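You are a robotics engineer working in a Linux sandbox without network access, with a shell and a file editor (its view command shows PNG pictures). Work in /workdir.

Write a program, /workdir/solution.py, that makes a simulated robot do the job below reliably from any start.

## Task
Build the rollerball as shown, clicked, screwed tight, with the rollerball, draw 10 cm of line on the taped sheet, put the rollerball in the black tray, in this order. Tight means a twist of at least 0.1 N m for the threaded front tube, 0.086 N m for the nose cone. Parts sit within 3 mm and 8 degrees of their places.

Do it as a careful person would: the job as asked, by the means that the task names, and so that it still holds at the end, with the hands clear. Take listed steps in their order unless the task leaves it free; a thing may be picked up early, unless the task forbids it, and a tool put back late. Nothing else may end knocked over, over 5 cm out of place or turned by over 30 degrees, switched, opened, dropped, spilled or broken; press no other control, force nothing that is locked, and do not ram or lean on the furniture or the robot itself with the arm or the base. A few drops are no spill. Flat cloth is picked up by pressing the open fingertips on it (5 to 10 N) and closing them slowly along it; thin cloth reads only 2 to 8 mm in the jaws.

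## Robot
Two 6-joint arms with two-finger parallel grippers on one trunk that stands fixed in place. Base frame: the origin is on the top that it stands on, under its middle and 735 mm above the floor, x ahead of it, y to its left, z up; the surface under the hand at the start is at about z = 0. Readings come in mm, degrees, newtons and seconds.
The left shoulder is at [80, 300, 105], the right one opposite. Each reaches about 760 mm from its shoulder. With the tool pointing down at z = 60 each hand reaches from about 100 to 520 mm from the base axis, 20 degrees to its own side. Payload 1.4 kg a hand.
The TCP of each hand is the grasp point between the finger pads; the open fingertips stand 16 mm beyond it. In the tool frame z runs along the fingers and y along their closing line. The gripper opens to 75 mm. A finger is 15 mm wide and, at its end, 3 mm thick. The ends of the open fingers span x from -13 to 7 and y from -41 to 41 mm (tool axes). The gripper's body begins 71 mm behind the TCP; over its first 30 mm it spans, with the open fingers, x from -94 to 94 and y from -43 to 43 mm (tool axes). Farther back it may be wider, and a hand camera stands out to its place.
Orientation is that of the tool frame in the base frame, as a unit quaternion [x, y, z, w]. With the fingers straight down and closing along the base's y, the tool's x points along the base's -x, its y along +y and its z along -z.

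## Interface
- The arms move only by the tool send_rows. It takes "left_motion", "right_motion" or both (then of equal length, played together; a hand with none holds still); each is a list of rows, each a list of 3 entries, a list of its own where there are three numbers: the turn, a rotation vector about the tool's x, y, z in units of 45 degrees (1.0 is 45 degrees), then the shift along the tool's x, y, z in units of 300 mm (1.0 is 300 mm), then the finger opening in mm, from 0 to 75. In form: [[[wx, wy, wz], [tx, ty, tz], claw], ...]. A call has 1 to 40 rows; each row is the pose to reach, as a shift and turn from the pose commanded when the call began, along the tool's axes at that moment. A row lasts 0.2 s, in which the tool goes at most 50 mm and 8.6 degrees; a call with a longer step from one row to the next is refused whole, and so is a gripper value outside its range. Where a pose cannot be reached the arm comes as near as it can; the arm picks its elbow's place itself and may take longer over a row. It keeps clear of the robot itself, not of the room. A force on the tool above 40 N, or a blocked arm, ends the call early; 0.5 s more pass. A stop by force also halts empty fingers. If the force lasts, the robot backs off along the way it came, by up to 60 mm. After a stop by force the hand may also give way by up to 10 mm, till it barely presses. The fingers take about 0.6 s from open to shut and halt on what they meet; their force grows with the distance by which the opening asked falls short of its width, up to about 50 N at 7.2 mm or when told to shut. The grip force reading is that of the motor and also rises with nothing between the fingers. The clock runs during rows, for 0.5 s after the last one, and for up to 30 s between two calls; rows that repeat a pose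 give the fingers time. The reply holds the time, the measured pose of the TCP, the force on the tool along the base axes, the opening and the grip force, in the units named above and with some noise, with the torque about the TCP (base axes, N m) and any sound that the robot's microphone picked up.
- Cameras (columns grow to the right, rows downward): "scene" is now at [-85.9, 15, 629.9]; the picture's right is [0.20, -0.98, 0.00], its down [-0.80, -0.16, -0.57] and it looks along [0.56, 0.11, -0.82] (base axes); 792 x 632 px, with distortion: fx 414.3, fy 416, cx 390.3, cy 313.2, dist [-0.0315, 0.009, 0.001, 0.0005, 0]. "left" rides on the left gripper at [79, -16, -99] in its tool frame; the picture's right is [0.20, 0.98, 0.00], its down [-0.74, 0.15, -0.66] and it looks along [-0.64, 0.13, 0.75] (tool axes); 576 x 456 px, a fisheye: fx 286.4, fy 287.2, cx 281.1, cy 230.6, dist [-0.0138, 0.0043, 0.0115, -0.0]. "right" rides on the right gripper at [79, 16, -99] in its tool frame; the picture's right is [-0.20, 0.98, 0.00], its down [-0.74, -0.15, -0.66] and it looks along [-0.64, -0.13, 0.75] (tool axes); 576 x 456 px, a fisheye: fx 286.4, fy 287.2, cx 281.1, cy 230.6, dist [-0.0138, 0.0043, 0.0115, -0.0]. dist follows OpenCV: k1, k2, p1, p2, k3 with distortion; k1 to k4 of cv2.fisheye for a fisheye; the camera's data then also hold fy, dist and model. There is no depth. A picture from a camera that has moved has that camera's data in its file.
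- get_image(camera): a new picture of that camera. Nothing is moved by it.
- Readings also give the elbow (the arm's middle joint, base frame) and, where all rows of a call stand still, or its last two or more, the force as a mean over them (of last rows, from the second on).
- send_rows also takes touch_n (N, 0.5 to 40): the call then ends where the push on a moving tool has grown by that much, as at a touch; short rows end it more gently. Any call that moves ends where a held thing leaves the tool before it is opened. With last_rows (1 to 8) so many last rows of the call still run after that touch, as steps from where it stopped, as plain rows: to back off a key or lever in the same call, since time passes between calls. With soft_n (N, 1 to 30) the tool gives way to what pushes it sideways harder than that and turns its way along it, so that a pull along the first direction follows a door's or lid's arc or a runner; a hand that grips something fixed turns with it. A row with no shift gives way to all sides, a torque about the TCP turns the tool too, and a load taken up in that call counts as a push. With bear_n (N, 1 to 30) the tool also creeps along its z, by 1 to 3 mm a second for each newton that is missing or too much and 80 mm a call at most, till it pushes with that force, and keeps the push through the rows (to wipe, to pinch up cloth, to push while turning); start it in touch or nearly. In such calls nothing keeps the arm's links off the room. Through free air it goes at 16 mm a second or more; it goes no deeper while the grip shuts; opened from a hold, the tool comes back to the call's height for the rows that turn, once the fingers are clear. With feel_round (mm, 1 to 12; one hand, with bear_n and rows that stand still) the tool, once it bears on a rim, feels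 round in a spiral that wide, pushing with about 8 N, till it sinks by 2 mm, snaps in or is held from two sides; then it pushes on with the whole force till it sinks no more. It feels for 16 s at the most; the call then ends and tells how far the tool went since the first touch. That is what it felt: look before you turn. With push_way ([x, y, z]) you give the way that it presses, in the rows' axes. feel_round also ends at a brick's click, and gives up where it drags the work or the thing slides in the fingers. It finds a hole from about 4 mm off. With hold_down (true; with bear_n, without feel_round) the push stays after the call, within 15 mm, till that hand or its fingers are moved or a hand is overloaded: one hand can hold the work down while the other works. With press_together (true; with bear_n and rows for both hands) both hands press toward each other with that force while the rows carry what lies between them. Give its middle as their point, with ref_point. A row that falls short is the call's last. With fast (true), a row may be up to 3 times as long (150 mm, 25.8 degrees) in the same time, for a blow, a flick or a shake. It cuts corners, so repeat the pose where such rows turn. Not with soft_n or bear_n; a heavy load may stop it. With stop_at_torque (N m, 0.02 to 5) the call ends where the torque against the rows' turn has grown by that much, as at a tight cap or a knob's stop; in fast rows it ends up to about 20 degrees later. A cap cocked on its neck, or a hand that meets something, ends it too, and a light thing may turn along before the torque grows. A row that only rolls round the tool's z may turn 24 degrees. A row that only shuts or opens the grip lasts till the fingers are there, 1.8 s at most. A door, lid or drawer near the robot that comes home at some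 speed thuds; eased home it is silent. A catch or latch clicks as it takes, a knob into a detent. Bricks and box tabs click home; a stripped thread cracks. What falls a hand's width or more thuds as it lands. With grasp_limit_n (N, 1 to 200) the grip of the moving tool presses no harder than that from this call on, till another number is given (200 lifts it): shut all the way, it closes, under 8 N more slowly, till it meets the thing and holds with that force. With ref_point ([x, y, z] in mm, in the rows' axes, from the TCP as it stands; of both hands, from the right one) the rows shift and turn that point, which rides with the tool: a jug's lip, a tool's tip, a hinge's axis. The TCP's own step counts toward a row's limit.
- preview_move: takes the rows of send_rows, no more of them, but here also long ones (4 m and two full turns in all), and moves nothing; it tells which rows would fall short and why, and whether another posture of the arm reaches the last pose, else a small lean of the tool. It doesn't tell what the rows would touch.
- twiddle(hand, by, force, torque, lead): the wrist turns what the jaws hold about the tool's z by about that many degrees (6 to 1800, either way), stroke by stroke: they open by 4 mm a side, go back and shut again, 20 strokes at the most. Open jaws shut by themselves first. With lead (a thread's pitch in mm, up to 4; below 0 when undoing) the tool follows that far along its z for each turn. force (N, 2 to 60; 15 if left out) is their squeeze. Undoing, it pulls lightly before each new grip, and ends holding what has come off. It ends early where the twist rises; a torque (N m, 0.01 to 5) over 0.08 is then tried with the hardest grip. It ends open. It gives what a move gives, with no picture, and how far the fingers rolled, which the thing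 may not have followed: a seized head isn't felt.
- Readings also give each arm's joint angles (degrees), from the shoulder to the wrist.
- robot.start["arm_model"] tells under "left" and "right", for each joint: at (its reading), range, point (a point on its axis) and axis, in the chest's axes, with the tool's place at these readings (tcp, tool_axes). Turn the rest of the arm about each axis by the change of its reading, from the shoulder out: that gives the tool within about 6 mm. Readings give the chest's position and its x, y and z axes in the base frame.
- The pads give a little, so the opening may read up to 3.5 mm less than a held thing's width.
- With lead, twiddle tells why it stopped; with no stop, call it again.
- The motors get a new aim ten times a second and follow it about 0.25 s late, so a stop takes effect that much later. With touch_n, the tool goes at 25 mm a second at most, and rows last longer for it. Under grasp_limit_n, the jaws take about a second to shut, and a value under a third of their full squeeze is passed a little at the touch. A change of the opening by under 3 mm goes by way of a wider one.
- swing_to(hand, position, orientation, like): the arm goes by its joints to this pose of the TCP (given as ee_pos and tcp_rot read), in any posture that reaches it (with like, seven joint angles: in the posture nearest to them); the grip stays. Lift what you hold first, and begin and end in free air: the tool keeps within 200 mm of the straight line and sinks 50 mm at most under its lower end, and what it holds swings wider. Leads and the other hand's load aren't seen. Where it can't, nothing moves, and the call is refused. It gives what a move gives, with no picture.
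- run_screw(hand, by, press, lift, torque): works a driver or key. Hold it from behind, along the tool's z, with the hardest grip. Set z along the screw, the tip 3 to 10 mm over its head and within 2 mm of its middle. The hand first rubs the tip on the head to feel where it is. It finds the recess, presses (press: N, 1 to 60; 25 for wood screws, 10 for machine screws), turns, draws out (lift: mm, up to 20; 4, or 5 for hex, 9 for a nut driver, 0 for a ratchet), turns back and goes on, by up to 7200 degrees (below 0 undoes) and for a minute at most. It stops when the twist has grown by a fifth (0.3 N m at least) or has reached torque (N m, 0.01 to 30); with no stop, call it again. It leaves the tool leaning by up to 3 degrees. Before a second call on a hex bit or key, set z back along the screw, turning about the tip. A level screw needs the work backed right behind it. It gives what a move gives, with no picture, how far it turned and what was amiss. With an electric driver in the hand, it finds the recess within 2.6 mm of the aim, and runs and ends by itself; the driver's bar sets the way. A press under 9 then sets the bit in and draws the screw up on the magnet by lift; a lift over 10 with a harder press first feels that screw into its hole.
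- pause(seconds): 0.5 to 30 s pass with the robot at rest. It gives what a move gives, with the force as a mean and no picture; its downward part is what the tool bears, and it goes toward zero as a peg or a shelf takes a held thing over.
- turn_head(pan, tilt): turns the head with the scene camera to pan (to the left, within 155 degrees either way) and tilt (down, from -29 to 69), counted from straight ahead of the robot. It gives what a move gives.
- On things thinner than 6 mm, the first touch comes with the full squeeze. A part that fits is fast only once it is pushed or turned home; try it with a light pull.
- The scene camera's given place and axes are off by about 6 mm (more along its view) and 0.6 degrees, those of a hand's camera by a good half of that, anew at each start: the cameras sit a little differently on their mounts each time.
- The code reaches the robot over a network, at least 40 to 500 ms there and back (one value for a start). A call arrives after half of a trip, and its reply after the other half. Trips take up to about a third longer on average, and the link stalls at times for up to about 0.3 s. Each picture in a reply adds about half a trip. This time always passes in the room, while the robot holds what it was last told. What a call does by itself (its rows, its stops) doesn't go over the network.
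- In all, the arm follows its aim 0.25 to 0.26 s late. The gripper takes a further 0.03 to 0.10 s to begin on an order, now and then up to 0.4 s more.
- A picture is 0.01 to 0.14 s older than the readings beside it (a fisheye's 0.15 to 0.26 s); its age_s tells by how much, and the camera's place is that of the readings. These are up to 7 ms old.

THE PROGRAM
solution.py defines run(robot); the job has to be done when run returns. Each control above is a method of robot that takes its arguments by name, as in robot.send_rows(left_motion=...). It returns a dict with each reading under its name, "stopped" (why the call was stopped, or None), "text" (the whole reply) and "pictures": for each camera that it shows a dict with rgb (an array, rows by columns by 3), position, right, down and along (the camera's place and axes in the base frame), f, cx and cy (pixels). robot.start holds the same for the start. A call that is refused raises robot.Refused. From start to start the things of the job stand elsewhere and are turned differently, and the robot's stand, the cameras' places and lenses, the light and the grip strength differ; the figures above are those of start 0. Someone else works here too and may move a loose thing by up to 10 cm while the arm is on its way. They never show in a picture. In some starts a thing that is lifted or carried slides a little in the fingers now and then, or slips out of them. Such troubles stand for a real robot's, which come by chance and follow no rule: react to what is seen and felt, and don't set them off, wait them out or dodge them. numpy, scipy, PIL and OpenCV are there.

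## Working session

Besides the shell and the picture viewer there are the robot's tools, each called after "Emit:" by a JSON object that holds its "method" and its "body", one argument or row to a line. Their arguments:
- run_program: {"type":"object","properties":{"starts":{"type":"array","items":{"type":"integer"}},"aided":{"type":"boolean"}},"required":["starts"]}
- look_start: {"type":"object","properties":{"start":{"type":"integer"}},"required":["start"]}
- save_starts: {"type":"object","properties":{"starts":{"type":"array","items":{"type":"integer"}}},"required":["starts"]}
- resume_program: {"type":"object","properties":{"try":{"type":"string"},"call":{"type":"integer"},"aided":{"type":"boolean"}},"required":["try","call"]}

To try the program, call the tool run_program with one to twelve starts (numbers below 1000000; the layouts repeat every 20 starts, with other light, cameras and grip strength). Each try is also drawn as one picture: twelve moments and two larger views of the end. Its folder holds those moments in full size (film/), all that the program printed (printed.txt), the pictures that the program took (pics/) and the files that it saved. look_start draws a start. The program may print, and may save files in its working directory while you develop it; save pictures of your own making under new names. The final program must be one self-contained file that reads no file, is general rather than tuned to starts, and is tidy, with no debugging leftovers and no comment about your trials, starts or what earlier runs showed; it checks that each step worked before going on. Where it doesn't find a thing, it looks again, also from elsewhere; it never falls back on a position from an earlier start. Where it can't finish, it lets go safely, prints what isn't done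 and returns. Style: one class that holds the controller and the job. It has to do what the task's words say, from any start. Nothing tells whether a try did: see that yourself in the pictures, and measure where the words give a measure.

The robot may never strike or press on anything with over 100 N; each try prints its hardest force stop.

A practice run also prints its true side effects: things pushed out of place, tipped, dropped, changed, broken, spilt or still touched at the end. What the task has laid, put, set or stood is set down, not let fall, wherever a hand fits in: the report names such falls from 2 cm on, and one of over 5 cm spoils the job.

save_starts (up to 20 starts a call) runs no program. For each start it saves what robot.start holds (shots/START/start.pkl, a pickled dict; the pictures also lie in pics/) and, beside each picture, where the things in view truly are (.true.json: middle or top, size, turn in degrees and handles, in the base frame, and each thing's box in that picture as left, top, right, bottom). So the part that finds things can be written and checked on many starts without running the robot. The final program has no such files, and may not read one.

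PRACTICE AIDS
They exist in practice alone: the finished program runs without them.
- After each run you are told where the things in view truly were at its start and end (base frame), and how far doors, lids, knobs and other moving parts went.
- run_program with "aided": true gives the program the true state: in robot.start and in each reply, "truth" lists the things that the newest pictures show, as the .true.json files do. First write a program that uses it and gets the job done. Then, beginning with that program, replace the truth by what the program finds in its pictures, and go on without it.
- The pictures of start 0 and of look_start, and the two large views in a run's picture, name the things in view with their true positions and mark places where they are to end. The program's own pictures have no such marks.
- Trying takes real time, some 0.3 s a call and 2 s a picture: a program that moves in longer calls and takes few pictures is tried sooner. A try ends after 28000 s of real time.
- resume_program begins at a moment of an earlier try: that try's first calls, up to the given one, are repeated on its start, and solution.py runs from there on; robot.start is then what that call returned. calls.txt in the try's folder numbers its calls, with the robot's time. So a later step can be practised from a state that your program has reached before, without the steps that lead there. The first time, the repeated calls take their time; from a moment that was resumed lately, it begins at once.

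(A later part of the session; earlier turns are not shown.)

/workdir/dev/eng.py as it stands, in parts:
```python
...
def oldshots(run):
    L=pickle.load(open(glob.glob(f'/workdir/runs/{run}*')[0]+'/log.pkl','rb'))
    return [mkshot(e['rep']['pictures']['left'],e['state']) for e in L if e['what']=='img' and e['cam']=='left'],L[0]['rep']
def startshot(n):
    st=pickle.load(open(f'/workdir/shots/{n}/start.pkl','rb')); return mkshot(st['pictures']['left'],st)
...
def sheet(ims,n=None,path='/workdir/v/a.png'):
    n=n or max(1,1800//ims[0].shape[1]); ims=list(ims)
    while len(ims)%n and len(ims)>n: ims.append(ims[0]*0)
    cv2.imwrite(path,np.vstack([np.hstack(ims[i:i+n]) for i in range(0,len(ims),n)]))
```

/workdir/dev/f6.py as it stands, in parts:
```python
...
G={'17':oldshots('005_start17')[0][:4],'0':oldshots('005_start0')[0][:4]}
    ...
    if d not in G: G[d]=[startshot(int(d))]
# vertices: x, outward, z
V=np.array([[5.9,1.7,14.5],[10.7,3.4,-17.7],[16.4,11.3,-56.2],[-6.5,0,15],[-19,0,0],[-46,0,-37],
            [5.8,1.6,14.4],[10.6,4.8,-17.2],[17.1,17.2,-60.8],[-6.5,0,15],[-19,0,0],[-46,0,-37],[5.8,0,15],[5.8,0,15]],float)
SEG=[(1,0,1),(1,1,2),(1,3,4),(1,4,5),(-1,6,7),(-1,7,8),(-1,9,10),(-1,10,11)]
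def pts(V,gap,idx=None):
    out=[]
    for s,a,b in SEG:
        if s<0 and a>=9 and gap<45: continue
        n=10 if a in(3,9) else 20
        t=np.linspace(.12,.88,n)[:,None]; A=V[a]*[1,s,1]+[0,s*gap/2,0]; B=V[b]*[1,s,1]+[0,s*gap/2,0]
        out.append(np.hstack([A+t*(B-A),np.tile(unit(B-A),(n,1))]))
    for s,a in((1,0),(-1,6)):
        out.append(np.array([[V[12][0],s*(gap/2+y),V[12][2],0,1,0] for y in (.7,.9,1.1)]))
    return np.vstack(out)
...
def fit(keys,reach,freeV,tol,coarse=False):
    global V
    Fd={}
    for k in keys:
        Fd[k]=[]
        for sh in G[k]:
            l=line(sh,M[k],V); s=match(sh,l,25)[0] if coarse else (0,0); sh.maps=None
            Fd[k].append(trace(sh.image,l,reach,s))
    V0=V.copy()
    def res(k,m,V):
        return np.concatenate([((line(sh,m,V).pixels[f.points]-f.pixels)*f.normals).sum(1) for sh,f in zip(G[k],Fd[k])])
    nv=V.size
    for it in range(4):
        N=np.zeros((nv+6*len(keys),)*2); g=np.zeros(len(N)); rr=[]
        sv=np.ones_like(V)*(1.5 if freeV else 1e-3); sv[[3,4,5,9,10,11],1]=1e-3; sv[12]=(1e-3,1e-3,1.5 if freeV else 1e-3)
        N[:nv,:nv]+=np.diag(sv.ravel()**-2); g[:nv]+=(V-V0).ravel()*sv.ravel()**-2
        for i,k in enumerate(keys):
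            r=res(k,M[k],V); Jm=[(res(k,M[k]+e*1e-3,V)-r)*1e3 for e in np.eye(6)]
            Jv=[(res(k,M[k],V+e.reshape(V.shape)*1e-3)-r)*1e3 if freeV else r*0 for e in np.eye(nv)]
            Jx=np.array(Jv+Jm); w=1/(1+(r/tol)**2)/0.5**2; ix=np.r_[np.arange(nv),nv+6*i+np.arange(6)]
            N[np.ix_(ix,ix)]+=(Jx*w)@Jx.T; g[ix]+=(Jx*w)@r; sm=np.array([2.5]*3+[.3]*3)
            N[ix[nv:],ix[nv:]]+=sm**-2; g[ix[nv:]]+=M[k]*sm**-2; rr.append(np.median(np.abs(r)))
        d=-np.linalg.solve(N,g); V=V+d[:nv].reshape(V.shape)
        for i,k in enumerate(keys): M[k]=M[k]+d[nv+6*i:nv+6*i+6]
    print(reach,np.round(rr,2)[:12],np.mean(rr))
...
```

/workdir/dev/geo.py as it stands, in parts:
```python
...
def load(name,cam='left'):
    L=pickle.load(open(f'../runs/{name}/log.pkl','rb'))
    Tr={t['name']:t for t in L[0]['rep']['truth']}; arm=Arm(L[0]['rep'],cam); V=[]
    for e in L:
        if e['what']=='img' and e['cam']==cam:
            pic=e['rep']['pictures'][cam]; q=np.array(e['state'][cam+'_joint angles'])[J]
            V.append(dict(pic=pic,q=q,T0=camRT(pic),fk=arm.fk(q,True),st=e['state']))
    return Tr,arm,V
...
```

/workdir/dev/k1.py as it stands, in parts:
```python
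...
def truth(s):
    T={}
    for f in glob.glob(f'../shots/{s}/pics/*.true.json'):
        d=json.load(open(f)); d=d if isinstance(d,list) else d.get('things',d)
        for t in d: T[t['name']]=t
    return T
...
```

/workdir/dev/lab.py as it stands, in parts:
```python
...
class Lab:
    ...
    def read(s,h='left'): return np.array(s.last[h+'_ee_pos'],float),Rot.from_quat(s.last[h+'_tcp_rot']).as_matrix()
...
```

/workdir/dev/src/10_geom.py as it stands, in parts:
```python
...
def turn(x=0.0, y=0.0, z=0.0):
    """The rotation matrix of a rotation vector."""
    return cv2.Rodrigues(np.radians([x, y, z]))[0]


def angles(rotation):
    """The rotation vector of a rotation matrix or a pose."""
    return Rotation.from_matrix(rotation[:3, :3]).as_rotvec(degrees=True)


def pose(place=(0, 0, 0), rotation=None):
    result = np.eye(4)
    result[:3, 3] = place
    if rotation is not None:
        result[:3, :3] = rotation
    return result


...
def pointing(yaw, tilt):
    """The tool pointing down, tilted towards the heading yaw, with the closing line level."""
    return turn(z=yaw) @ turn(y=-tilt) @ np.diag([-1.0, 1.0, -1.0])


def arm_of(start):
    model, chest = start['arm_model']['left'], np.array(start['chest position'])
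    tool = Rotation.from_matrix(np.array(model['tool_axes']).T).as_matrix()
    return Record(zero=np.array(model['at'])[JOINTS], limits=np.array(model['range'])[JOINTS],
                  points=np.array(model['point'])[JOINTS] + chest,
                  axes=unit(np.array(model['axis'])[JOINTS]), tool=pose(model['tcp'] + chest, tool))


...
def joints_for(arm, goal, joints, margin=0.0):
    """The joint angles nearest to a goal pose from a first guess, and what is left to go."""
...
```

View /workdir/v/a.png

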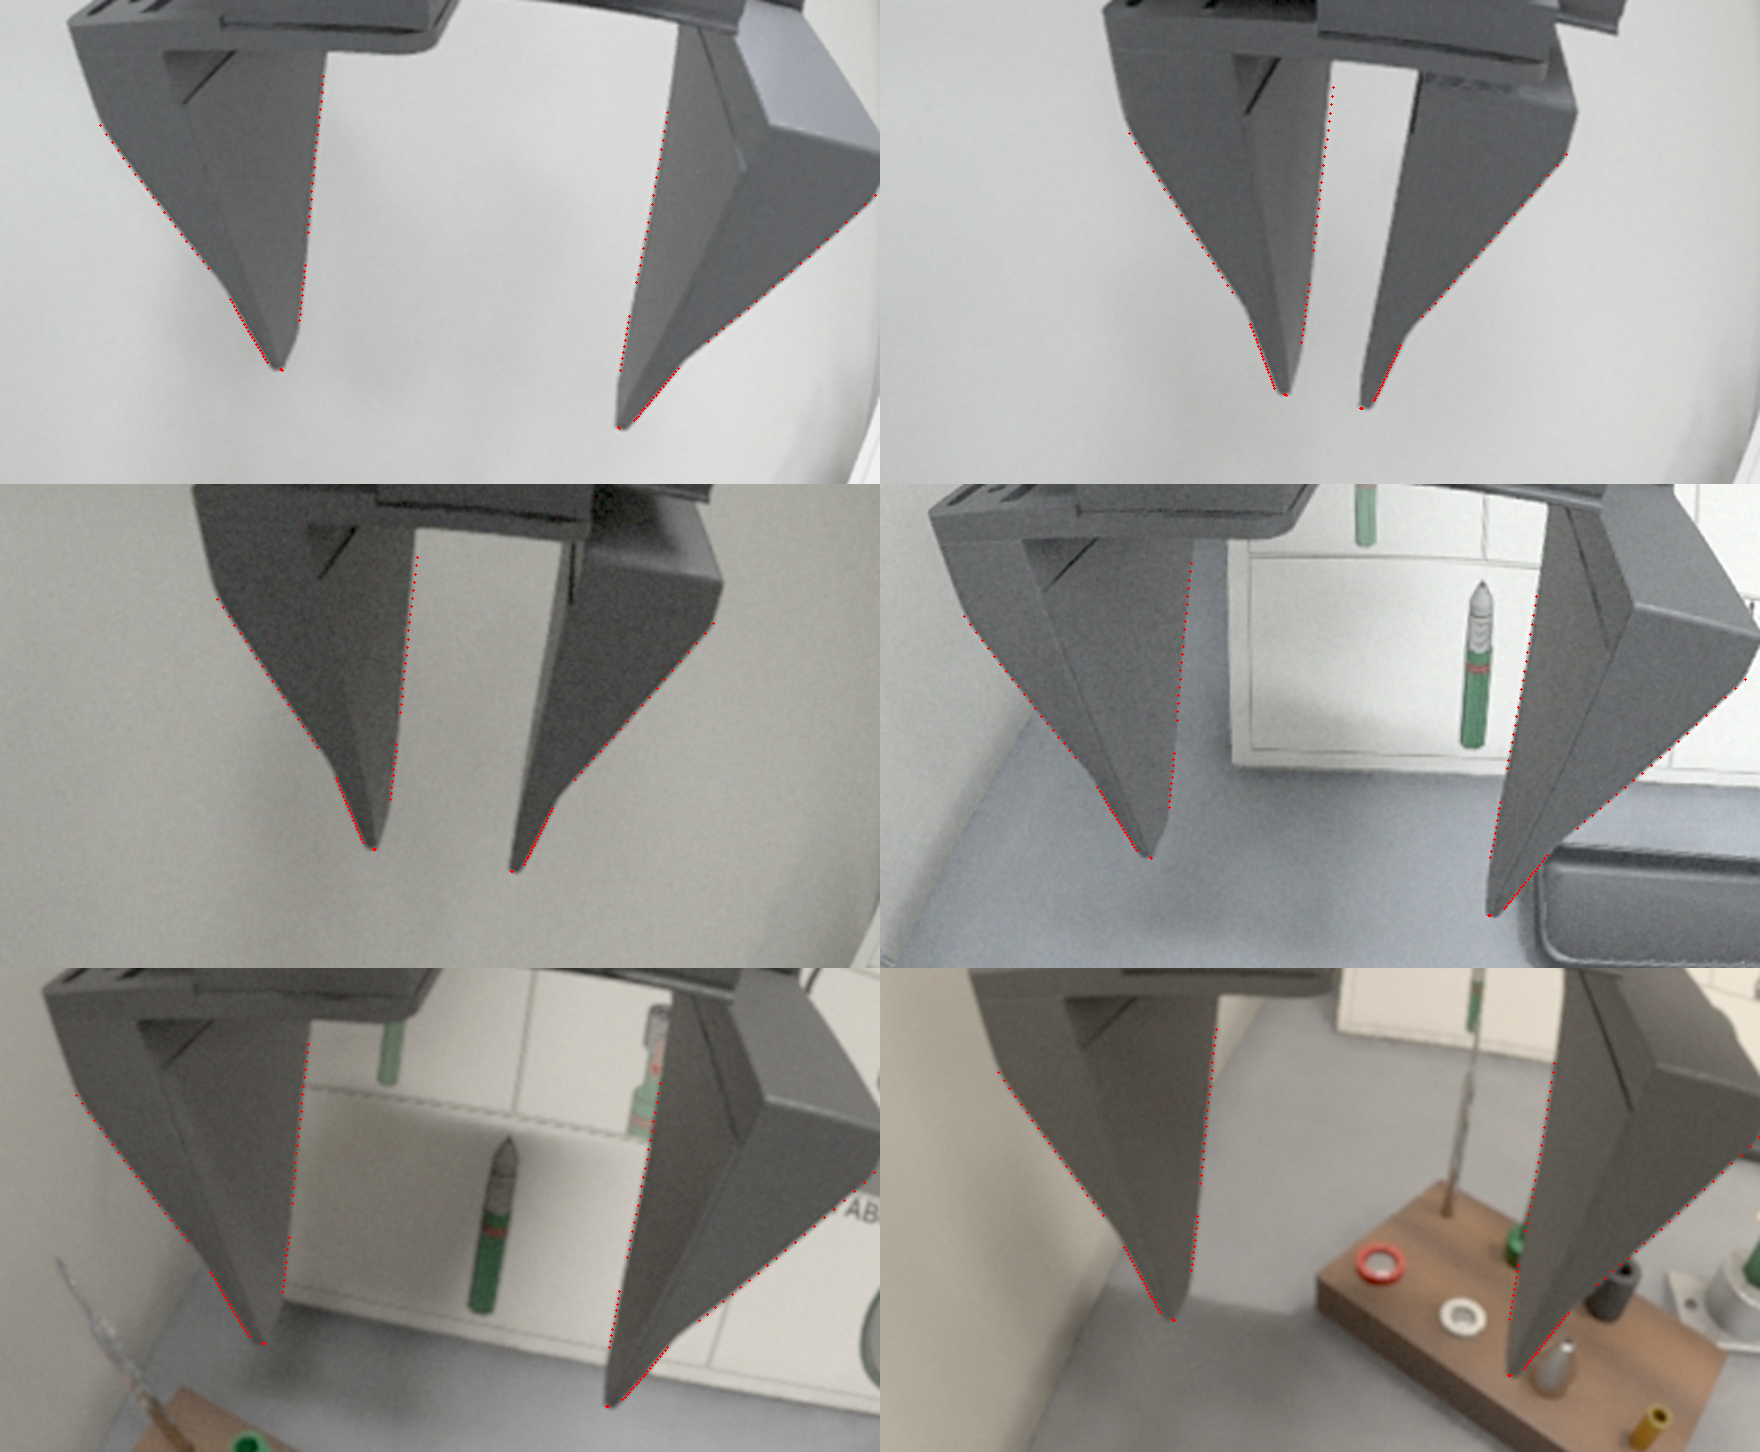

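```bash
cd /workdir/dev; cat > f7.py <<'EOF'
from eng import *
for n in range(0,20,2):
    s=startshot(n); print(n,s.mount[:3,3],angles(s.mount),s.lens['f'],s.lens['fy'],s.lens['cx'],s.lens['cy'],s.lens['dist'])
for s in oldshots('005_start17')[0]: print(s.mount[:3,3],angles(s.mount),s.joints,s.lens['position'],s.lens['right'],s.lens['age_s'])
st=pickle.load(open('../shots/3/start.pkl','rb')); print({k:v for k,v in st.items() if k not in('pictures','text')}); print({k:v for k,v in st['pictures']['left'].items() if k!='rgb'})
EOF
python3 f7.py
```

```text
0 [ 79.93 -16.34 -99.96] [-34.38 -27.93  74.73] 286.4 287.2 281.1 230.6 [-0.01  0.    0.01 -0.  ]
2 [ 79.73 -15.64 -99.95] [-34.3  -27.98  74.63] 286.4 287.2 281.1 230.6 [-0.01  0.    0.01 -0.  ]
4 [ 78.63 -16.34 -99.72] [-34.36 -27.91  74.67] 286.4 287.2 281.1 230.6 [-0.01  0.    0.01 -0.  ]
6 [ 79.83 -17.14 -99.57] [-34.42 -28.07  74.67] 286.4 287.2 281.1 230.6 [-0.01  0.    0.01 -0.  ]
8 [ 79.53 -16.54 -99.89] [-34.34 -28.01  74.79] 286.4 287.2 281.1 230.6 [-0.01  0.    0.01 -0.  ]
10 [ 78.47 -16.99 -99.82] [-34.39 -27.99  74.79] 286.4 287.2 281.1 230.6 [-0.01  0.    0.01 -0.  ]
12 [ 79.16 -15.48 -99.83] [-34.26 -27.89  74.78] 286.4 287.2 281.1 230.6 [-0.01  0.    0.01 -0.  ]
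14 [ 79.83 -15.94 -99.72] [-34.4  -28.01  74.65] 286.4 287.2 281.1 230.6 [-0.01  0.    0.01 -0.  ]
16 [ 79.97 -16.98 -99.37] [-34.41 -27.97  74.77] 286.4 287.2 281.1 230.6 [-0.01  0.    0.01 -0.  ]
18 [ 78.57 -17.19 -99.46] [-34.43 -27.88  74.72] 286.4 287.2 281.1 230.6 [-0.01  0.    0.01 -0.  ]
[ 78.27 -16.59 -99.21] [-34.41 -28.1   74.7 ] [-11.5 -27.1 110.5  55.8 121.7  31.2] [238.3 304.9 234.9] [-0.88  0.46 -0.15] 0.189
[ 78.05 -16.34 -99.11] [-34.34 -28.19  74.65] [-11.1 -27.1 110.7  55.6 122.3  31.5] [239.3 304.8 234.1] [-0.88  0.46 -0.15] 0.178
[ 78.33 -16.37 -99.34] [-34.38 -28.12  74.73] [-11.4 -27.1 110.7  55.6 122.2  31.4] [238.9 305.5 233.9] [-0.88  0.45 -0.15] 0.18
[ 77.89 -17.06 -99.22] [-34.41 -28.05  74.62] [-11.4 -27.1 110.5  55.7 122.2  31.4] [239.1 305.5 234.8] [-0.88  0.45 -0.15] 0.175
[ 77.92 -16.98 -99.27] [-34.4  -28.06  74.62] [-11.4 -27.1 110.6  55.7 122.2  31.4] [239.  305.5 234.8] [-0.88  0.45 -0.15] 0.164
[ 79.86 -16.67 -99.97] [-34.21 -27.98  74.74] [ 55.6  15.   93.3  72.3  89.8 -97.1] [353.1  92.1 199.2] [ 0.63 -0.78 -0.01] 0.19
[ 79.62 -16.15 -99.99] [-34.26 -27.79  74.84] [ 54.8  20.4  86.   73.4  89.6 -63.4] [314.  118.7 199.3] [ 0.96 -0.28 -0.  ] 0.167
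[ 79.31 -15.71 -99.83] [-34.29 -27.85  74.83] [ 52.2  24.8  79.8  75.2  89.7 -31. ] [264.6 117.6 199.7] [ 0.95  0.32 -0.  ] 0.167
[ 79.23 -15.51 -99.75] [-34.37 -27.94  74.8 ] [48.4 26.2 77.8 75.5 89.9  0.1] [225.   89.9 199.2] [ 0.6  0.8 -0. ] 0.19
[ 78.5  -15.62 -99.83] [-34.41 -27.9   74.73] [44.7 24.8 80.1 75.1 90.2 31.3] [209.6  43.8 198.9] [0.03 1.   0.  ] 0.177
[ 78.27 -15.88 -99.97] [-34.46 -27.93  74.81] [42.1 20.  86.6 73.4 90.4 63.8] [221.7  -2.5 199. ] [-0.55  0.83  0.  ] 0.18
[ 78.01 -16.84 -99.84] [-34.47 -27.99  74.77] [41.2 14.9 93.4 72.1 90.2 98. ] [261.7 -34.1 198.7] [-0.93  0.37  0.01] 0.19
[ 78.67 -15.49 -99.92] [-34.38 -27.92  74.75] [31.1  8.2 93.3 78.3 90.   1.2] [211.4 187.4 235.6] [0.31 0.95 0.  ] 0.163
[ 78.54 -15.64 -99.72] [-34.48 -27.89  74.88] [ 33.9 -12.9 114.8  58.5  91.    3.5] [169.1 200.3 197. ] [ 0.33  0.94 -0.07] 0.184
[ 78.71 -15.39 -99.82] [-34.4  -28.04  74.87] [ 37.5 -31.9 132.6  44.6  94.5   6. ] [136.9 212.1 156.8] [ 0.35  0.93 -0.11] 0.173
[ 77.97 -16.2  -99.81] [-34.42 -27.99  74.8 ] [ 27.4  -0.9 104.8  73.2  94.4  57.1] [209.2 103.2 217.3] [-0.66  0.75 -0.02] 0.188
[ 79.78 -15.44 -99.72] [-34.31 -27.94  74.77] [ 39.1  -0.2 104.   72.9  85.9 -50.6] [257.6 243.1 217.5] [ 0.98  0.21 -0.02] 0.168
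[ 78.81 -15.72 -99.96] [-34.5  -27.94  74.81] [ 37.    1.7 101.   67.4  90.8   6.8] [190.9 164.9 214.5] [ 0.32  0.95 -0.04] 0.161
[ 78.93 -15.57 -99.71] [-34.4  -27.87  74.81] [39.9 18.6 86.  75.  90.6  0.3] [230.  137.8 210. ] [0.47 0.88 0.01] 0.183
[ 78.44 -15.76 -99.77] [-34.52 -27.88  74.67] [29.  21.8 86.5 72.1 89.8 18.5] [259.  128.2 190.4] [-0.02  1.    0.  ] 0.181
[ 78.8  -15.8  -99.94] [-34.51 -28.01  74.7 ] [22.4 15.2 81.9 83.  90.  22.5] [251.3 154.4 248.8] [-0.2   0.98  0.  ] 0.183
{'stopped': None, 'time': 0.0, 'left_ee_pos': [399.5, 298.1, 117.7], 'left_tcp_rot': [-0.001, 1.0, -0.001, 0.003], 'left_contact_force': [0.4, -0.3, 0.5], 'left_moment': [-0.03, -0.02, -0.03], 'left_finger_gap': 75.0, 'left_gripper_force': 0.1, 'left_joint angles': [0.2, 24.7, 0.0, 76.1, 78.9, 89.9, 0.4], 'left_elbow': [190.2, 299.0, 344.9], 'right_ee_pos': [398.1, -297.7, 130.8], 'right_tcp_rot': [0.0, 1.0, 0.002, 0.0], 'right_contact_force': [-0.4, 0.3, -0.5], 'right_moment': [0.01, -0.02, 0.03], 'right_finger_gap': 75.0, 'right_gripper_force': 0.0, 'right_joint angles': [0.3, 24.9, 0.0, 72.8, 82.3, 89.8, 0.3], 'right_elbow': [191.2, -299.1, 344.1], 'chest position': [-0.1, -0.0, 104.8], 'chest axes': [[1.0, 0.0, 0.0], [0.0, 1.0, 0.0], [0.0, 0.0, 1.0]], 'head pan, tilt': [18.5, 47.1], 'arm_model': {'left': {'at': [0.23, 24.67, 0.0, 76.09, 78.89, 89.94, 0.35], 'range': [[-148.0, 173.0], [-88.0, 118.0], [0.0, 0.0], [2.0, 175.0], [-88.0, 88.0], [2.0, 178.0], [-118.0, 118.0]], 'point': [[60.0, 300.0, -40.9], [80.0, 299.9, 0.0], [80.0, 299.9, 0.0], [190.2, 299.5, 239.9], [442.1, 298.5, 253.1], [482.1, 298.3, 179.4], [442.8, 298.5, 143.8]], 'axis': [[0.0, 0.0, -1.0], [0.0039, 1.0, 0.0], [0.0, 0.0, 0.0], [0.0039, 1.0, 0.0], [0.0039, 1.0, 0.0], [1.0, -0.0039, 0.0062], [-0.0062, 0.0011, 1.0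]], 'slides': [False, False, False, False, False, False, False], 'tcp': [399.6, 298.2, 12.6], 'tool_axes': [[-1.0, -0.0022, -0.0062], [-0.0022, 1.0, -0.0011], [0.0062, -0.0011, -1.0]]}, 'right': {'at': [0.25, 24.9, 0.0, 72.76, 82.33, 89.79, 0.3], 'range': [[-148.0, 173.0], [-88.0, 118.0], [0.0, 0.0], [2.0, 175.0], [-88.0, 88.0], [2.0, 178.0], [-118.0, 118.0]], 'point': [[60.0, -300.0, -40.9], [80.0, -299.9, 0.0], [80.0, -299.9, 0.0], [191.2, -299.4, 239.5], [442.0, -298.3, 266.3], [481.5, -298.2, 192.3], [442.0, -298.2, 157.0]], 'axis': [[0.0, 0.0, 1.0], [-0.0044, 1.0, 0.0], [0.0, 0.0, 0.0], [-0.0044, 1.0, 0.0], [-0.0044, 1.0, 0.0], [-1.0, -0.0044, -0.0002], [0.0002, 0.0036, -1.0]], 'slides': [False, False, False, False, False, False, False], 'tcp': [398.0, -297.7, 26.0], 'tool_axes': [[-1.0, 0.0008, -0.0002], [0.0008, 1.0, 0.0036], [0.0002, 0.0036, -1.0]]}}}
{'position': array([319.5, 281.6, 216.8]), 'right': array([-0.2 ,  0.98, -0.  ]), 'down': array([0.73, 0.16, 0.66]), 'along': array([ 0.65,  0.13, -0.75]), 'f': 286.4, 'cx': 281.1, 'cy': 230.6, 'fy': 287.2, 'dist': array([-0.01,  0.  ,  0.01, -0.  ]), 'model': 'fisheye', 'age_s': 0.216}
```

```bash
cd /workdir/dev; python3 - <<'EOF'
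import re
s=open('f6.py').read()
s=s.replace("# vertices","NOM=pose([78.9,-16.3,-99.1],turn(-34.39,-27.97,74.74))\nfor k in G:\n    for sh in G[k]: sh.mount=NOM\n# vertices")
s=s.replace("V=np.array([[5.9,1.7,14.5],[10.7,3.4,-17.7],[16.4,11.3,-56.2],[-6.5,0,15],[-19,0,0],[-46,0,-37],\n            [5.8,1.6,14.4],[10.6,4.8,-17.2],[17.1,17.2,-60.8],[-6.5,0,15],[-19,0,0],[-46,0,-37],[5.8,0,15],[5.8,0,15]],float)",
"V=np.array([[7,2.4,15],[7,7.2,-12],[7,25,-56],[-5.1,0,14],[-16.5,0,1],[-44,0,-38],[7,2.5,15],[7,7.2,-12],[7,26,-60],[-5.1,0,14],[-16.5,0,1],[-44,0,-38],[7,0,15.5],[5.8,0,15]],float)")
open('f6.py','w').write(s)
EOF
python3 f6.py; python3 - <<'EOF'
import pickle,numpy as np
st=pickle.load(open('/workdir/shots/3/start.pkl','rb')); p=st['pictures']['left']; print(p['right'].tolist(),p['dist'].tolist())
for n in (0,1,2,3,4):
    p=pickle.load(open(f'/workdir/shots/{n}/start.pkl','rb'))['pictures']['scene']; print(p['f'],p['fy'],p['cx'],p['cy'],p['dist'].tolist(),p['position'],p['model'],p['rgb'].shape)
EOF
```

```text
8 [0.34 0.36 0.24 0.32 0.44 0.37 0.33 0.42 0.28 0.32 0.68 0.37] 0.3525684088812123
6 [0.09 0.1 ] 0.09334675187102849
3 [0.09 0.09] 0.09202088023812897
5 [0.09 0.1  0.17 0.17 0.2  0.19 0.12 0.22 0.15 0.19 0.1  0.19] 0.1805797303090279
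3 [0.13 0.12 0.15 0.09 0.1  0.09 0.08 0.11 0.1  0.08 0.07 0.11] 0.10349912431125792
2 [0.1  0.1  0.11 0.08 0.09 0.08 0.07 0.09 0.09 0.08 0.06 0.1 ] 0.08795258472967045
2 [0.1  0.09 0.12 0.09 0.08 0.08 0.06 0.1  0.08 0.07 0.05 0.09] 0.08584782234964673
[[  7.08   2.71  15.04]
 [  7.13   7.31 -10.96]
 [  7.14  25.83 -55.78]
 [ -5.42  -0.    14.33]
 [-16.46   0.     2.04]
 [-45.43   0.   -38.53]
 [  6.53   2.96  14.85]
 [  6.84   7.43 -11.23]
 [  7.02  27.37 -59.51]
 [ -5.41  -0.    14.27]
 [-16.13   0.     2.15]
 [-37.46   0.   -41.53]
 [  7.     0.    15.33]
 [  5.8    0.    15.  ]]
[[-0.23  2.94 -0.57  0.13 -0.01  0.06]
 [ 6.95  1.05 -1.95 -0.13  0.08  0.46]
 [-0.46  4.75  2.32  0.26 -0.22  0.05]
 [ 0.66 -0.72  1.42  0.1   0.15  0.06]
 [-1.81 -0.22 -0.25 -0.39  0.05  0.09]
 [ 0.5  -0.14 -0.78 -0.17  0.11  0.1 ]
 [-2.06  0.94 -1.77  0.07 -0.3   0.22]
 [ 5.19 -0.84 -2.2  -0.39 -0.14 -0.17]
 [-3.9   1.13  0.86  0.58  0.01 -0.  ]
 [-3.2  -2.62  1.87 -0.26 -0.32 -0.03]
 [-0.18  2.15 -1.61 -0.18 -0.43 -0.19]
 [ 1.88  1.99 -5.21 -0.1   0.34 -0.05]]
[ 0.44  0.16 -0.02 -0.01  0.01  0.  ] [3.24 2.11 3.14 0.18 0.18 0.19]
[-0.2047, 0.9789, -0.0023] [-0.0138, 0.0043, 0.0115, -0.0]
414.3 416.0 390.3 313.2 [-0.0315, 0.009, 0.001, 0.0005, 0.0] [-85.9  15.  629.9] radial (632, 792, 3)
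405.8 407.5 390.3 313.2 [-0.0315, 0.009, 0.001, 0.0005, 0.0] [-88.7  18.5 627.8] radial (632, 792, 3)
391.6 393.2 390.3 313.2 [-0.0315, 0.009, 0.001, 0.0005, 0.0] [-87.1  29.2 633.6] radial (632, 792, 3)
338.9 340.3 390.3 313.2 [-0.0315, 0.009, 0.001, 0.0005, 0.0] [-80.7  26.5 640.9] radial (632, 792, 3)
379.0 380.6 390.3 313.2 [-0.0315, 0.009, 0.001, 0.0005, 0.0] [-106.9   46.1  624.3] radial (632, 792, 3)
```

```bash
cd /workdir/dev; python3 - <<'EOF'
s=open('f6.py').read()
s=s.replace("        n=10 if a in(3,9) else 20\n","        n=10 if a in(3,9) else 20\n        a%=6; b%=6\n")
s=s.replace("sv[[3,4,5,9,10,11],1]=1e-3","sv[3,1]=1e-3")
open('f6.py','w').write(s)
EOF
python3 f6.py
```

```text
8 [0.34 0.39 0.21 0.34 0.42 0.35 0.3  0.41 0.29 0.35 0.55 0.34] 0.33918917356059186
6 [0.09 0.09] 0.09011040987338416
3 [0.07 0.08] 0.07644651310204444
5 [0.07 0.08 0.09 0.11 0.13 0.12 0.13 0.14 0.15 0.1  0.12 0.13] 0.12815160762241568
3 [0.1  0.09 0.06 0.07 0.08 0.09 0.07 0.08 0.11 0.08 0.07 0.11] 0.08611361939559448
2 [0.09 0.08 0.06 0.06 0.07 0.07 0.07 0.07 0.1  0.06 0.06 0.08] 0.07364418886344895
2 [0.09 0.08 0.06 0.06 0.08 0.07 0.07 0.08 0.1  0.06 0.07 0.08] 0.07404006086225448
[[  6.53   2.77  15.01]
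 [  6.76   7.34 -11.5 ]
 [  6.57  25.94 -55.66]
 [ -4.38   0.    15.96]
 [-17.47   0.2    2.28]
 [-49.98   2.47 -33.19]
 [  7.     2.5   15.  ]
 [  7.     7.2  -12.  ]
 [  7.    26.   -60.  ]
 [ -5.1    0.    14.  ]
 [-16.5    0.     1.  ]
 [-44.     0.   -38.  ]
 [  7.     0.    14.69]
 [  5.8    0.    15.  ]]
[[-0.43  2.69 -0.73  0.04 -0.08  0.01]
 [ 6.87  0.89 -2.15 -0.2  -0.04  0.46]
 [-0.94  4.25  2.44  0.14 -0.22 -0.09]
 [ 0.33 -0.8   1.39  0.07  0.13  0.1 ]
 [-2.24 -0.37 -0.24 -0.44  0.07  0.09]
 [ 0.15 -0.18 -0.82 -0.2   0.09  0.15]
 [-2.54  0.61 -1.7  -0.01 -0.28  0.14]
 [ 4.92 -0.82 -2.38 -0.41 -0.16 -0.1 ]
 [-4.4   0.98  0.93  0.53  0.05 -0.01]
 [-3.56 -2.59  1.8  -0.26 -0.31  0.04]
 [-0.68  1.71 -1.52 -0.28 -0.41 -0.32]
 [ 1.47  1.58 -5.15 -0.2   0.32 -0.16]]
[ 0.07  0.   -0.04 -0.07  0.    0.  ] [3.3  1.92 3.19 0.19 0.18 0.19]
```

```bash
cd /workdir/dev; cat x7.py x8.py x10.py x11.py x12.py x13.py | head -120; cat > f8.py <<'EOF'
from eng import *
st=pickle.load(open('../shots/3/start.pkl','rb')); A=arm_of(st)
for t in (-30,-15,0,5,10,15,20,30,45,60):
    o=[]
    for r in (120,150,180,220,260,300,350,400,450,500):
        ok=[z for z in range(10,330,10) if joints_for(A,pose([60+r,300,z],pointing(0,t)),np.array([0,10,100,60,90,0.]),2)[1]<0.5]
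        o.append(f'{min(ok)}-{max(ok)}' if ok else '-')
    print(t,o)
EOF
python3 f8.py
```

```text
def run(robot):
    b=Lab(robot,17); b.gap['left']=0
    p,R=b.true()
    b.rel([0,0,0],hold=1,bear_n=6,feel_round=4,push_way=(R.T@-Z).tolist()); b.show('feel'); b.img(names=['white'])
    b.rel([0,0,-20],touch_n=6); b.show('in2');b.img(names=['white']); b.img('right')
    b.save()
def run(robot):
    b=Lab(robot,17); b.gap['left']=0
    b.rel([-1,2,0],hold=1,grasp_limit_n=200); b.show('a'); b.img(names=['white'])
    b.rel([0,0,-25],touch_n=5); b.show('in2');b.img(names=['white'])
    b.rel([0,0,0],gap=35,hold=2); b.show('open'); b.rel([0,0,50]); b.img(names=['white'])
    pick(b,'cone',44,gap=40,force=200)
    over(b,186,nm='cone',d=(-1.5,0.5))
    b.rel([0,0,-15],touch_n=6); b.show('in');b.img(names=['cone']); b.img('right')
    b.rel([0,0,-25],touch_n=6); b.show('in2');b.img(names=['cone']); b.img('right')
    b.rel([0,0,0],gap=35,hold=2); b.show('open'); b.img(names=['cone'])
    b.go(B+Z*153,Rt(B,0),n=4); b.show('vert'); b.img(names=['cone'])
    for k in range(5):
        b.go(B+Z*(153-k),Rt(B,0),n=3)
        r=b.call('twiddle',hand='left',by=400,lead=1.0,torque=0.12); b.show('tw'); b.img(names=['cone'])
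        if len(b.extra())>2: break
    b.img('right')
    b.save()
def run(robot):
    b=Lab(robot,17); b.gap['left']=0
    def yaws():
        b.img(); return [b.T[k]['yaw'] for k in ('threaded front tube','rollerball')]
    for k in range(8):
        r=turn(b,-4,hold=2) if k!=1 else (b.rel([0,0,0],gap=34,hold=1),b.go(B+Z*108,Rt(B,0,20),n=2,astep=8),b.rel([0,0,0],gap=0,hold=1))
        print(rv(b.true()[1]@DOWN.T)[2].round(),b.last['left_moment'][2],yaws(),b.extra())
    for k in range(6):
        r=turn(b,-8,hold=2)
        print(rv(b.true()[1]@DOWN.T)[2].round(),b.last['left_moment'][2],yaws(),b.extra())
    b.save()
def run(robot):
    b=Lab(robot,17)
    b.go([300,-150,220], rz(50)@ry(-50)@DOWN, h='right')
    b.go(B+Z*149,Rt(B,0,30),gap=34,n=3,astep=8)
    b.rel([0,0,0],gap=0,hold=1,grasp_limit_n=200)
    for k in range(7):
        r=turn(b,-5,hold=2); b.img(); print(b.last['left_moment'][2],[b.T[k]['yaw'] for k in ('nose cone','threaded front tube','rollerball')],b.extra())
    b.rel([0,0,0],gap=45,hold=1); b.go(B+Z*190,Rt(B,10))
    R=ry(-55)@DOWN
    jmove(b,B+[-55,0,150],R); b.go(B+[-55,0,85],R); b.go(B+[0,0,62]-8*R[:,2],R,n=3); b.show('at'); b.img()
    b.rel([0,0,0],gap=0,hold=2); b.show('grip'); b.rel([0,0,45],step=10); b.show('up'); b.img(names=['roller']); b.rel([0,0,40])
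    S=np.array([290,25,0.]); Rl=rz(-140)@ry(35)@DOWN
    jmove(b,S+Z*130,Rl); b.show('lay'); b.img(names=['roller','cone']); b.go(S+Z*35,Rl,n=2); b.rel([0,0,-30],touch_n=4); b.show('down'); b.img(names=['roller','cone']); b.img('scene')
    b.save()
def run(robot):
    b=Lab(robot,17)
    b.go([380,-330,200], ry(-25)@DOWN, h='right')
    p,R=b.true(); c=p+8*R[:,2]; c[2]=11
    b.rel([0,0,1.5],gap=30,hold=1); b.img(names=['roller'])
    path(b,[(c+Z*2-8*(rz(-140)@ry(t)@DOWN)[:,2],rz(-140)@ry(t)@DOWN) for t in np.arange(30,-31,-5)]); b.show('rot')
    R=rz(-140)@ry(-30)@DOWN; b.go(c-7*R[:,2],R,n=2); b.img(names=['roller'])
    b.rel([0,0,0],gap=0,hold=2); b.show('grip'); b.rel([0,0,100]); b.img(names=['roller','cone'])
    S=np.array([290,25,0.]); Rd=rz(-100)@ry(60)@DOWN@rz(0)
    Rd=rz(50)@ry(60)@DOWN
    for yaw in range(-180,180,30):
        e,q=bestik(b.arm['left'],S+Z*100,rz(yaw)@ry(60)@DOWN,b.q()); print(yaw,round(e),q.round())
    b.save()
def run(robot):
    b=Lab(robot,17); b.gap['left']=0
    S=np.array([290,25,0.]); Rd=rz(-158)@ry(55)@DOWN
    tip=8*Z+101*np.array([-np.cos(np.radians(30)),0,0.5])
    b.rel([0,0,60])
    p=S+[-65,0,0]-Rd@tip
    jmove(b,p+Z*45,Rd); b.show('pose'); b.img(names=['roller','cone']); b.img('scene')
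    b.go(p+Z*12,Rd,n=2)
    b.rel([0,0,-25],touch_n=2,step=3); b.show('touch'); b.img(names=['cone'])
    p,R=b.true()
    path(b,[(p+[x,0,0],R) for x in np.arange(5,131,5)],bear_n=3,push_way=(b.read()[1].T@-Z).tolist()); b.show('drawn'); b.img(names=['cone','sheet'])
    b.rel([0,0,60]); b.img('scene')
    T=b.T0['tray']; R=rz(T['yaw'])@ry(-30)@DOWN; d=rz(T['yaw'])@[1,0,0]
    c=np.r_[T['top'][:2],15]-d*23.5-8*R[:,2]
    jmove(b,c+Z*130,R); b.img(names=['roller','cone']); b.go(c+Z*25,R,n=2); b.img(names=['roller','cone'])
    b.rel([0,0,-35],touch_n=4); b.show('down'); b.rel([0,0,0],gap=30,hold=2); b.rel([0,0,100]); b.img(names=['roller','cone'])
    jmove(b,S+[20,30,130],rz(-50)@DOWN,gap=75); b.img(); b.img('scene')
    b.save()
-30 ['10-90', '10-90', '10-80', '10-60', '10-40', '-', '-', '-', '-', '-']
-15 ['10-120', '10-120', '10-120', '10-120', '10-100', '10-80', '10-50', '-', '-', '-']
0 ['10-150', '10-160', '10-160', '10-170', '10-160', '10-160', '10-130', '10-100', '10-40', '-']
5 ['10-160', '10-170', '10-180', '10-180', '10-180', '10-180', '10-160', '10-130', '10-80', '-']
10 ['10-170', '10-180', '10-190', '10-200', '10-210', '10-200', '10-190', '10-160', '10-120', '10-40']
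15 ['10-180', '10-200', '10-210', '10-220', '10-230', '10-220', '10-210', '10-190', '10-150', '10-90']
20 ['10-190', '10-210', '10-230', '10-240', '10-250', '10-250', '10-240', '10-220', '10-190', '10-130']
30 ['10-230', '10-250', '10-270', '10-280', '10-290', '10-300', '10-290', '10-270', '10-250', '10-200']
45 ['40-290', '10-320', '10-320', '10-320', '10-320', '10-320', '10-320', '10-320', '10-320', '10-290']
60 ['150-320', '110-320', '50-320', '40-320', '30-320', '10-320', '10-320', '10-320', '10-320', '10-320']
```

```bash
cd /workdir/dev; python3 - <<'EOF'
from k1 import *
for s in range(20):
    T=truth(s); b=np.array(T['rollerball']['centre'][:2]); t=T.get('tray'); bd=T['pen parts board']; lf=T.get('leaflet',{})
    print(s,b,'board',np.array(bd['centre'][:2])-b,bd['yaw'],'tray',np.array(t['top'][:2])-b,t['yaw'],'leaf',np.array(lf.get('centre',[0,0])[:2])-b,lf.get('size'),lf.get('yaw'),T['rollerball']['yaw'])
EOF
ls ../runs/019_start17 ../runs/019_start17/pics; cat ../runs/019_start17/printed.txt | tail -30
```

```text
0 [270. 160.] board [ 23. 189.] -120.0 tray [151. -69.] -92.0 leaf [315.  68.] [420.0, 193.0, 265.0] -91.0 -90.0
1 [270. 160.] board [117. 215.] -89.0 tray [160. -75.] -82.0 leaf [-270. -160.] None None -90.0
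2 [270. 160.] board [ -4. 198.] -97.0 tray [165.  28.] -79.0 leaf [-270. -160.] None None -90.0
3 [270. 160.] board [ 24. 174.] -119.0 tray [183. -58.] -89.0 leaf [-270. -160.] None None -90.0
4 [270. 210.] board [-17. 210.] -55.0 tray [171.  30.] -104.0 leaf [-270. -210.] None None -90.0
5 [270. 160.] board [-10. 176.] -82.0 tray [111.  86.] 94.0 leaf [-270. -160.] None None -90.0
6 [270. 110.] board [ 41. 197.] -119.0 tray [ 200. -142.] -92.0 leaf [-270. -110.] None None -90.0
7 [220. 110.] board [128. 217.] -102.0 tray [ 193. -115.] -96.0 leaf [354.  88.] [420.0, 193.0, 265.0] -90.0 -90.0
8 [220. 110.] board [132. 205.] -97.0 tray [179. -62.] -85.0 leaf [ 374. -505.] [420.0, 193.0, 265.0] -90.0 -90.0
9 [270. 160.] board [-27. 181.] -53.0 tray [157. -89.] -84.0 leaf [-270. -160.] None None -90.0
10 [270. 210.] board [ 30. 181.] -126.0 tray [209. -94.] -97.0 leaf [-270. -210.] None None -90.0
11 [270. 160.] board [-33. 190.] -50.0 tray [177. -12.] -90.0 leaf [-270. -160.] None None -90.0
12 [220. 110.] board [ 65. 213.] -72.0 tray [ 202. -102.] -90.0 leaf [ 374. -505.] [420.0, 193.0, 265.0] -90.0 -90.0
13 [220. 110.] board [135. 214.] -78.0 tray [152. -52.] -91.0 leaf [337.  76.] [420.0, 193.0, 265.0] -85.0 -90.0
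14 [270. 160.] board [  8. 188.] -77.0 tray [182. -28.] -88.0 leaf [-270. -160.] None None -90.0
15 [270. 160.] board [116. 207.] -116.0 tray [171. -33.] -83.0 leaf [-270. -160.] None None -90.0
16 [270. 110.] board [ 45. 155.] -66.0 tray [ 180. -102.] -88.0 leaf [-270. -110.] None None -90.0
17 [270. 160.] board [ 50. 170.] -88.0 tray [155. -88.] -83.0 leaf [-270. -160.] None None -90.0
18 [270. 210.] board [ 47. 189.] -56.0 tray [186. -49.] -79.0 leaf [-270. -210.] None None -90.0
19 [270. 360.] board [-35. 124.] -124.0 tray [188. -92.] -88.0 leaf [ 374. -505.] [420.0, 193.0, 265.0] -90.0 -90.0
../runs/019_start17:
calls.txt
film
film.png
pics
printed.txt
solution.py

../runs/019_start17/pics:
349_left.json
349_left.png
350_scene.json
350_scene.png
354_left.json
354_left.png
356_left.json
356_left.png
358_scene.json
358_scene.png
362_left.json
362_left.png
365_left.json
365_left.png
369_left.json
369_left.png
   T taped sheet [290.0, 25.0, 0.0] tilt None yaw None None
  q [ 24.  22.  73.  69.  65. -56.] minz 115.0
   T rollerball [422.0, 107.0, 147.0] tilt 90 yaw 7.0 [136.0, 159.0]
   T nose cone [433.0, 16.0, 148.0] tilt 90 yaw 7.0 [136.0, 160.0]
   T rollerball [423.0, 107.0, 42.0] tilt 90 yaw 7.0 [31.0, 53.0]
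   T nose cone [434.0, 16.0, 43.0] tilt 90 yaw 7.0 [30.0, 55.0]
down t 869.3 [420.7  98.7  19.1] [-21.7 -24.3 -80.9] F [-4.8, 1.6, 0.4] M [-0.01, -0.02, -0.01] gap 17.3 59.2 ["stopped in row 2 (left hand): the force on the tool changed by as much as was asked; the commanded pose now lies on the row's line, as far along as the tool got"]
   T rollerball [424.0, 107.0, 14.0] tilt 90 yaw 7.0 [2.0, 26.0]
   T nose cone [435.0, 16.0, 14.0] tilt 90 yaw 7.0 [2.0, 26.0]
  q [45. 28. 69. 84. 90. -5.] minz 118.0
Traceback (most recent call last):
  File "solution.py", line 126, in run
    jmove(b,S+[20,30,130],rz(-50)@DOWN,gap=75); b.img(); b.img('scene')
    ~~~~~^^^^^^^^^^^^^^^^^^^^^^^^^^^^^^^^^^^^^
  File "solution.py", line 108, in jmove
    for i in range(1,n+1,38): path(b,P_[i:i+38],h,gap,**kw)
                              ~~~~^^^^^^^^^^^^^^^^^^^^^^^^^
  File "solution.py", line 90, in path
    return b.keep('rows',b.r.send_rows(**{h+'_motion':rows},**kw))
                         ~~~~~~~~~~~~~^^^^^^^^^^^^^^^^^^^^^^^^^^^
Refused: row 1 steps farther than a row can; nothing moved
```

```bash
cd /workdir/dev; cat > f9.py <<'EOF'
from eng import *
ims=[]
for run,i in (('012',0),('010',3),('014',-1)):
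    L=[e for e in pickle.load(open(glob.glob(f'/workdir/runs/{run}*')[0]+'/log.pkl','rb')) if e['what']=='img' and e['cam']=='right']
    im=L[i]['rep']['pictures']['right']['rgb'][::-1,::-1,::-1]; ims.append(cv2.resize(im,None,fx=1.5,fy=1.5))
im=cv2.imread('../runs/019_start17/pics/350_scene.png'); ims.append(cv2.resize(im,(864,684)))
sheet(ims,2)
EOF
python3 f9.py
```

```text
(no output)
```

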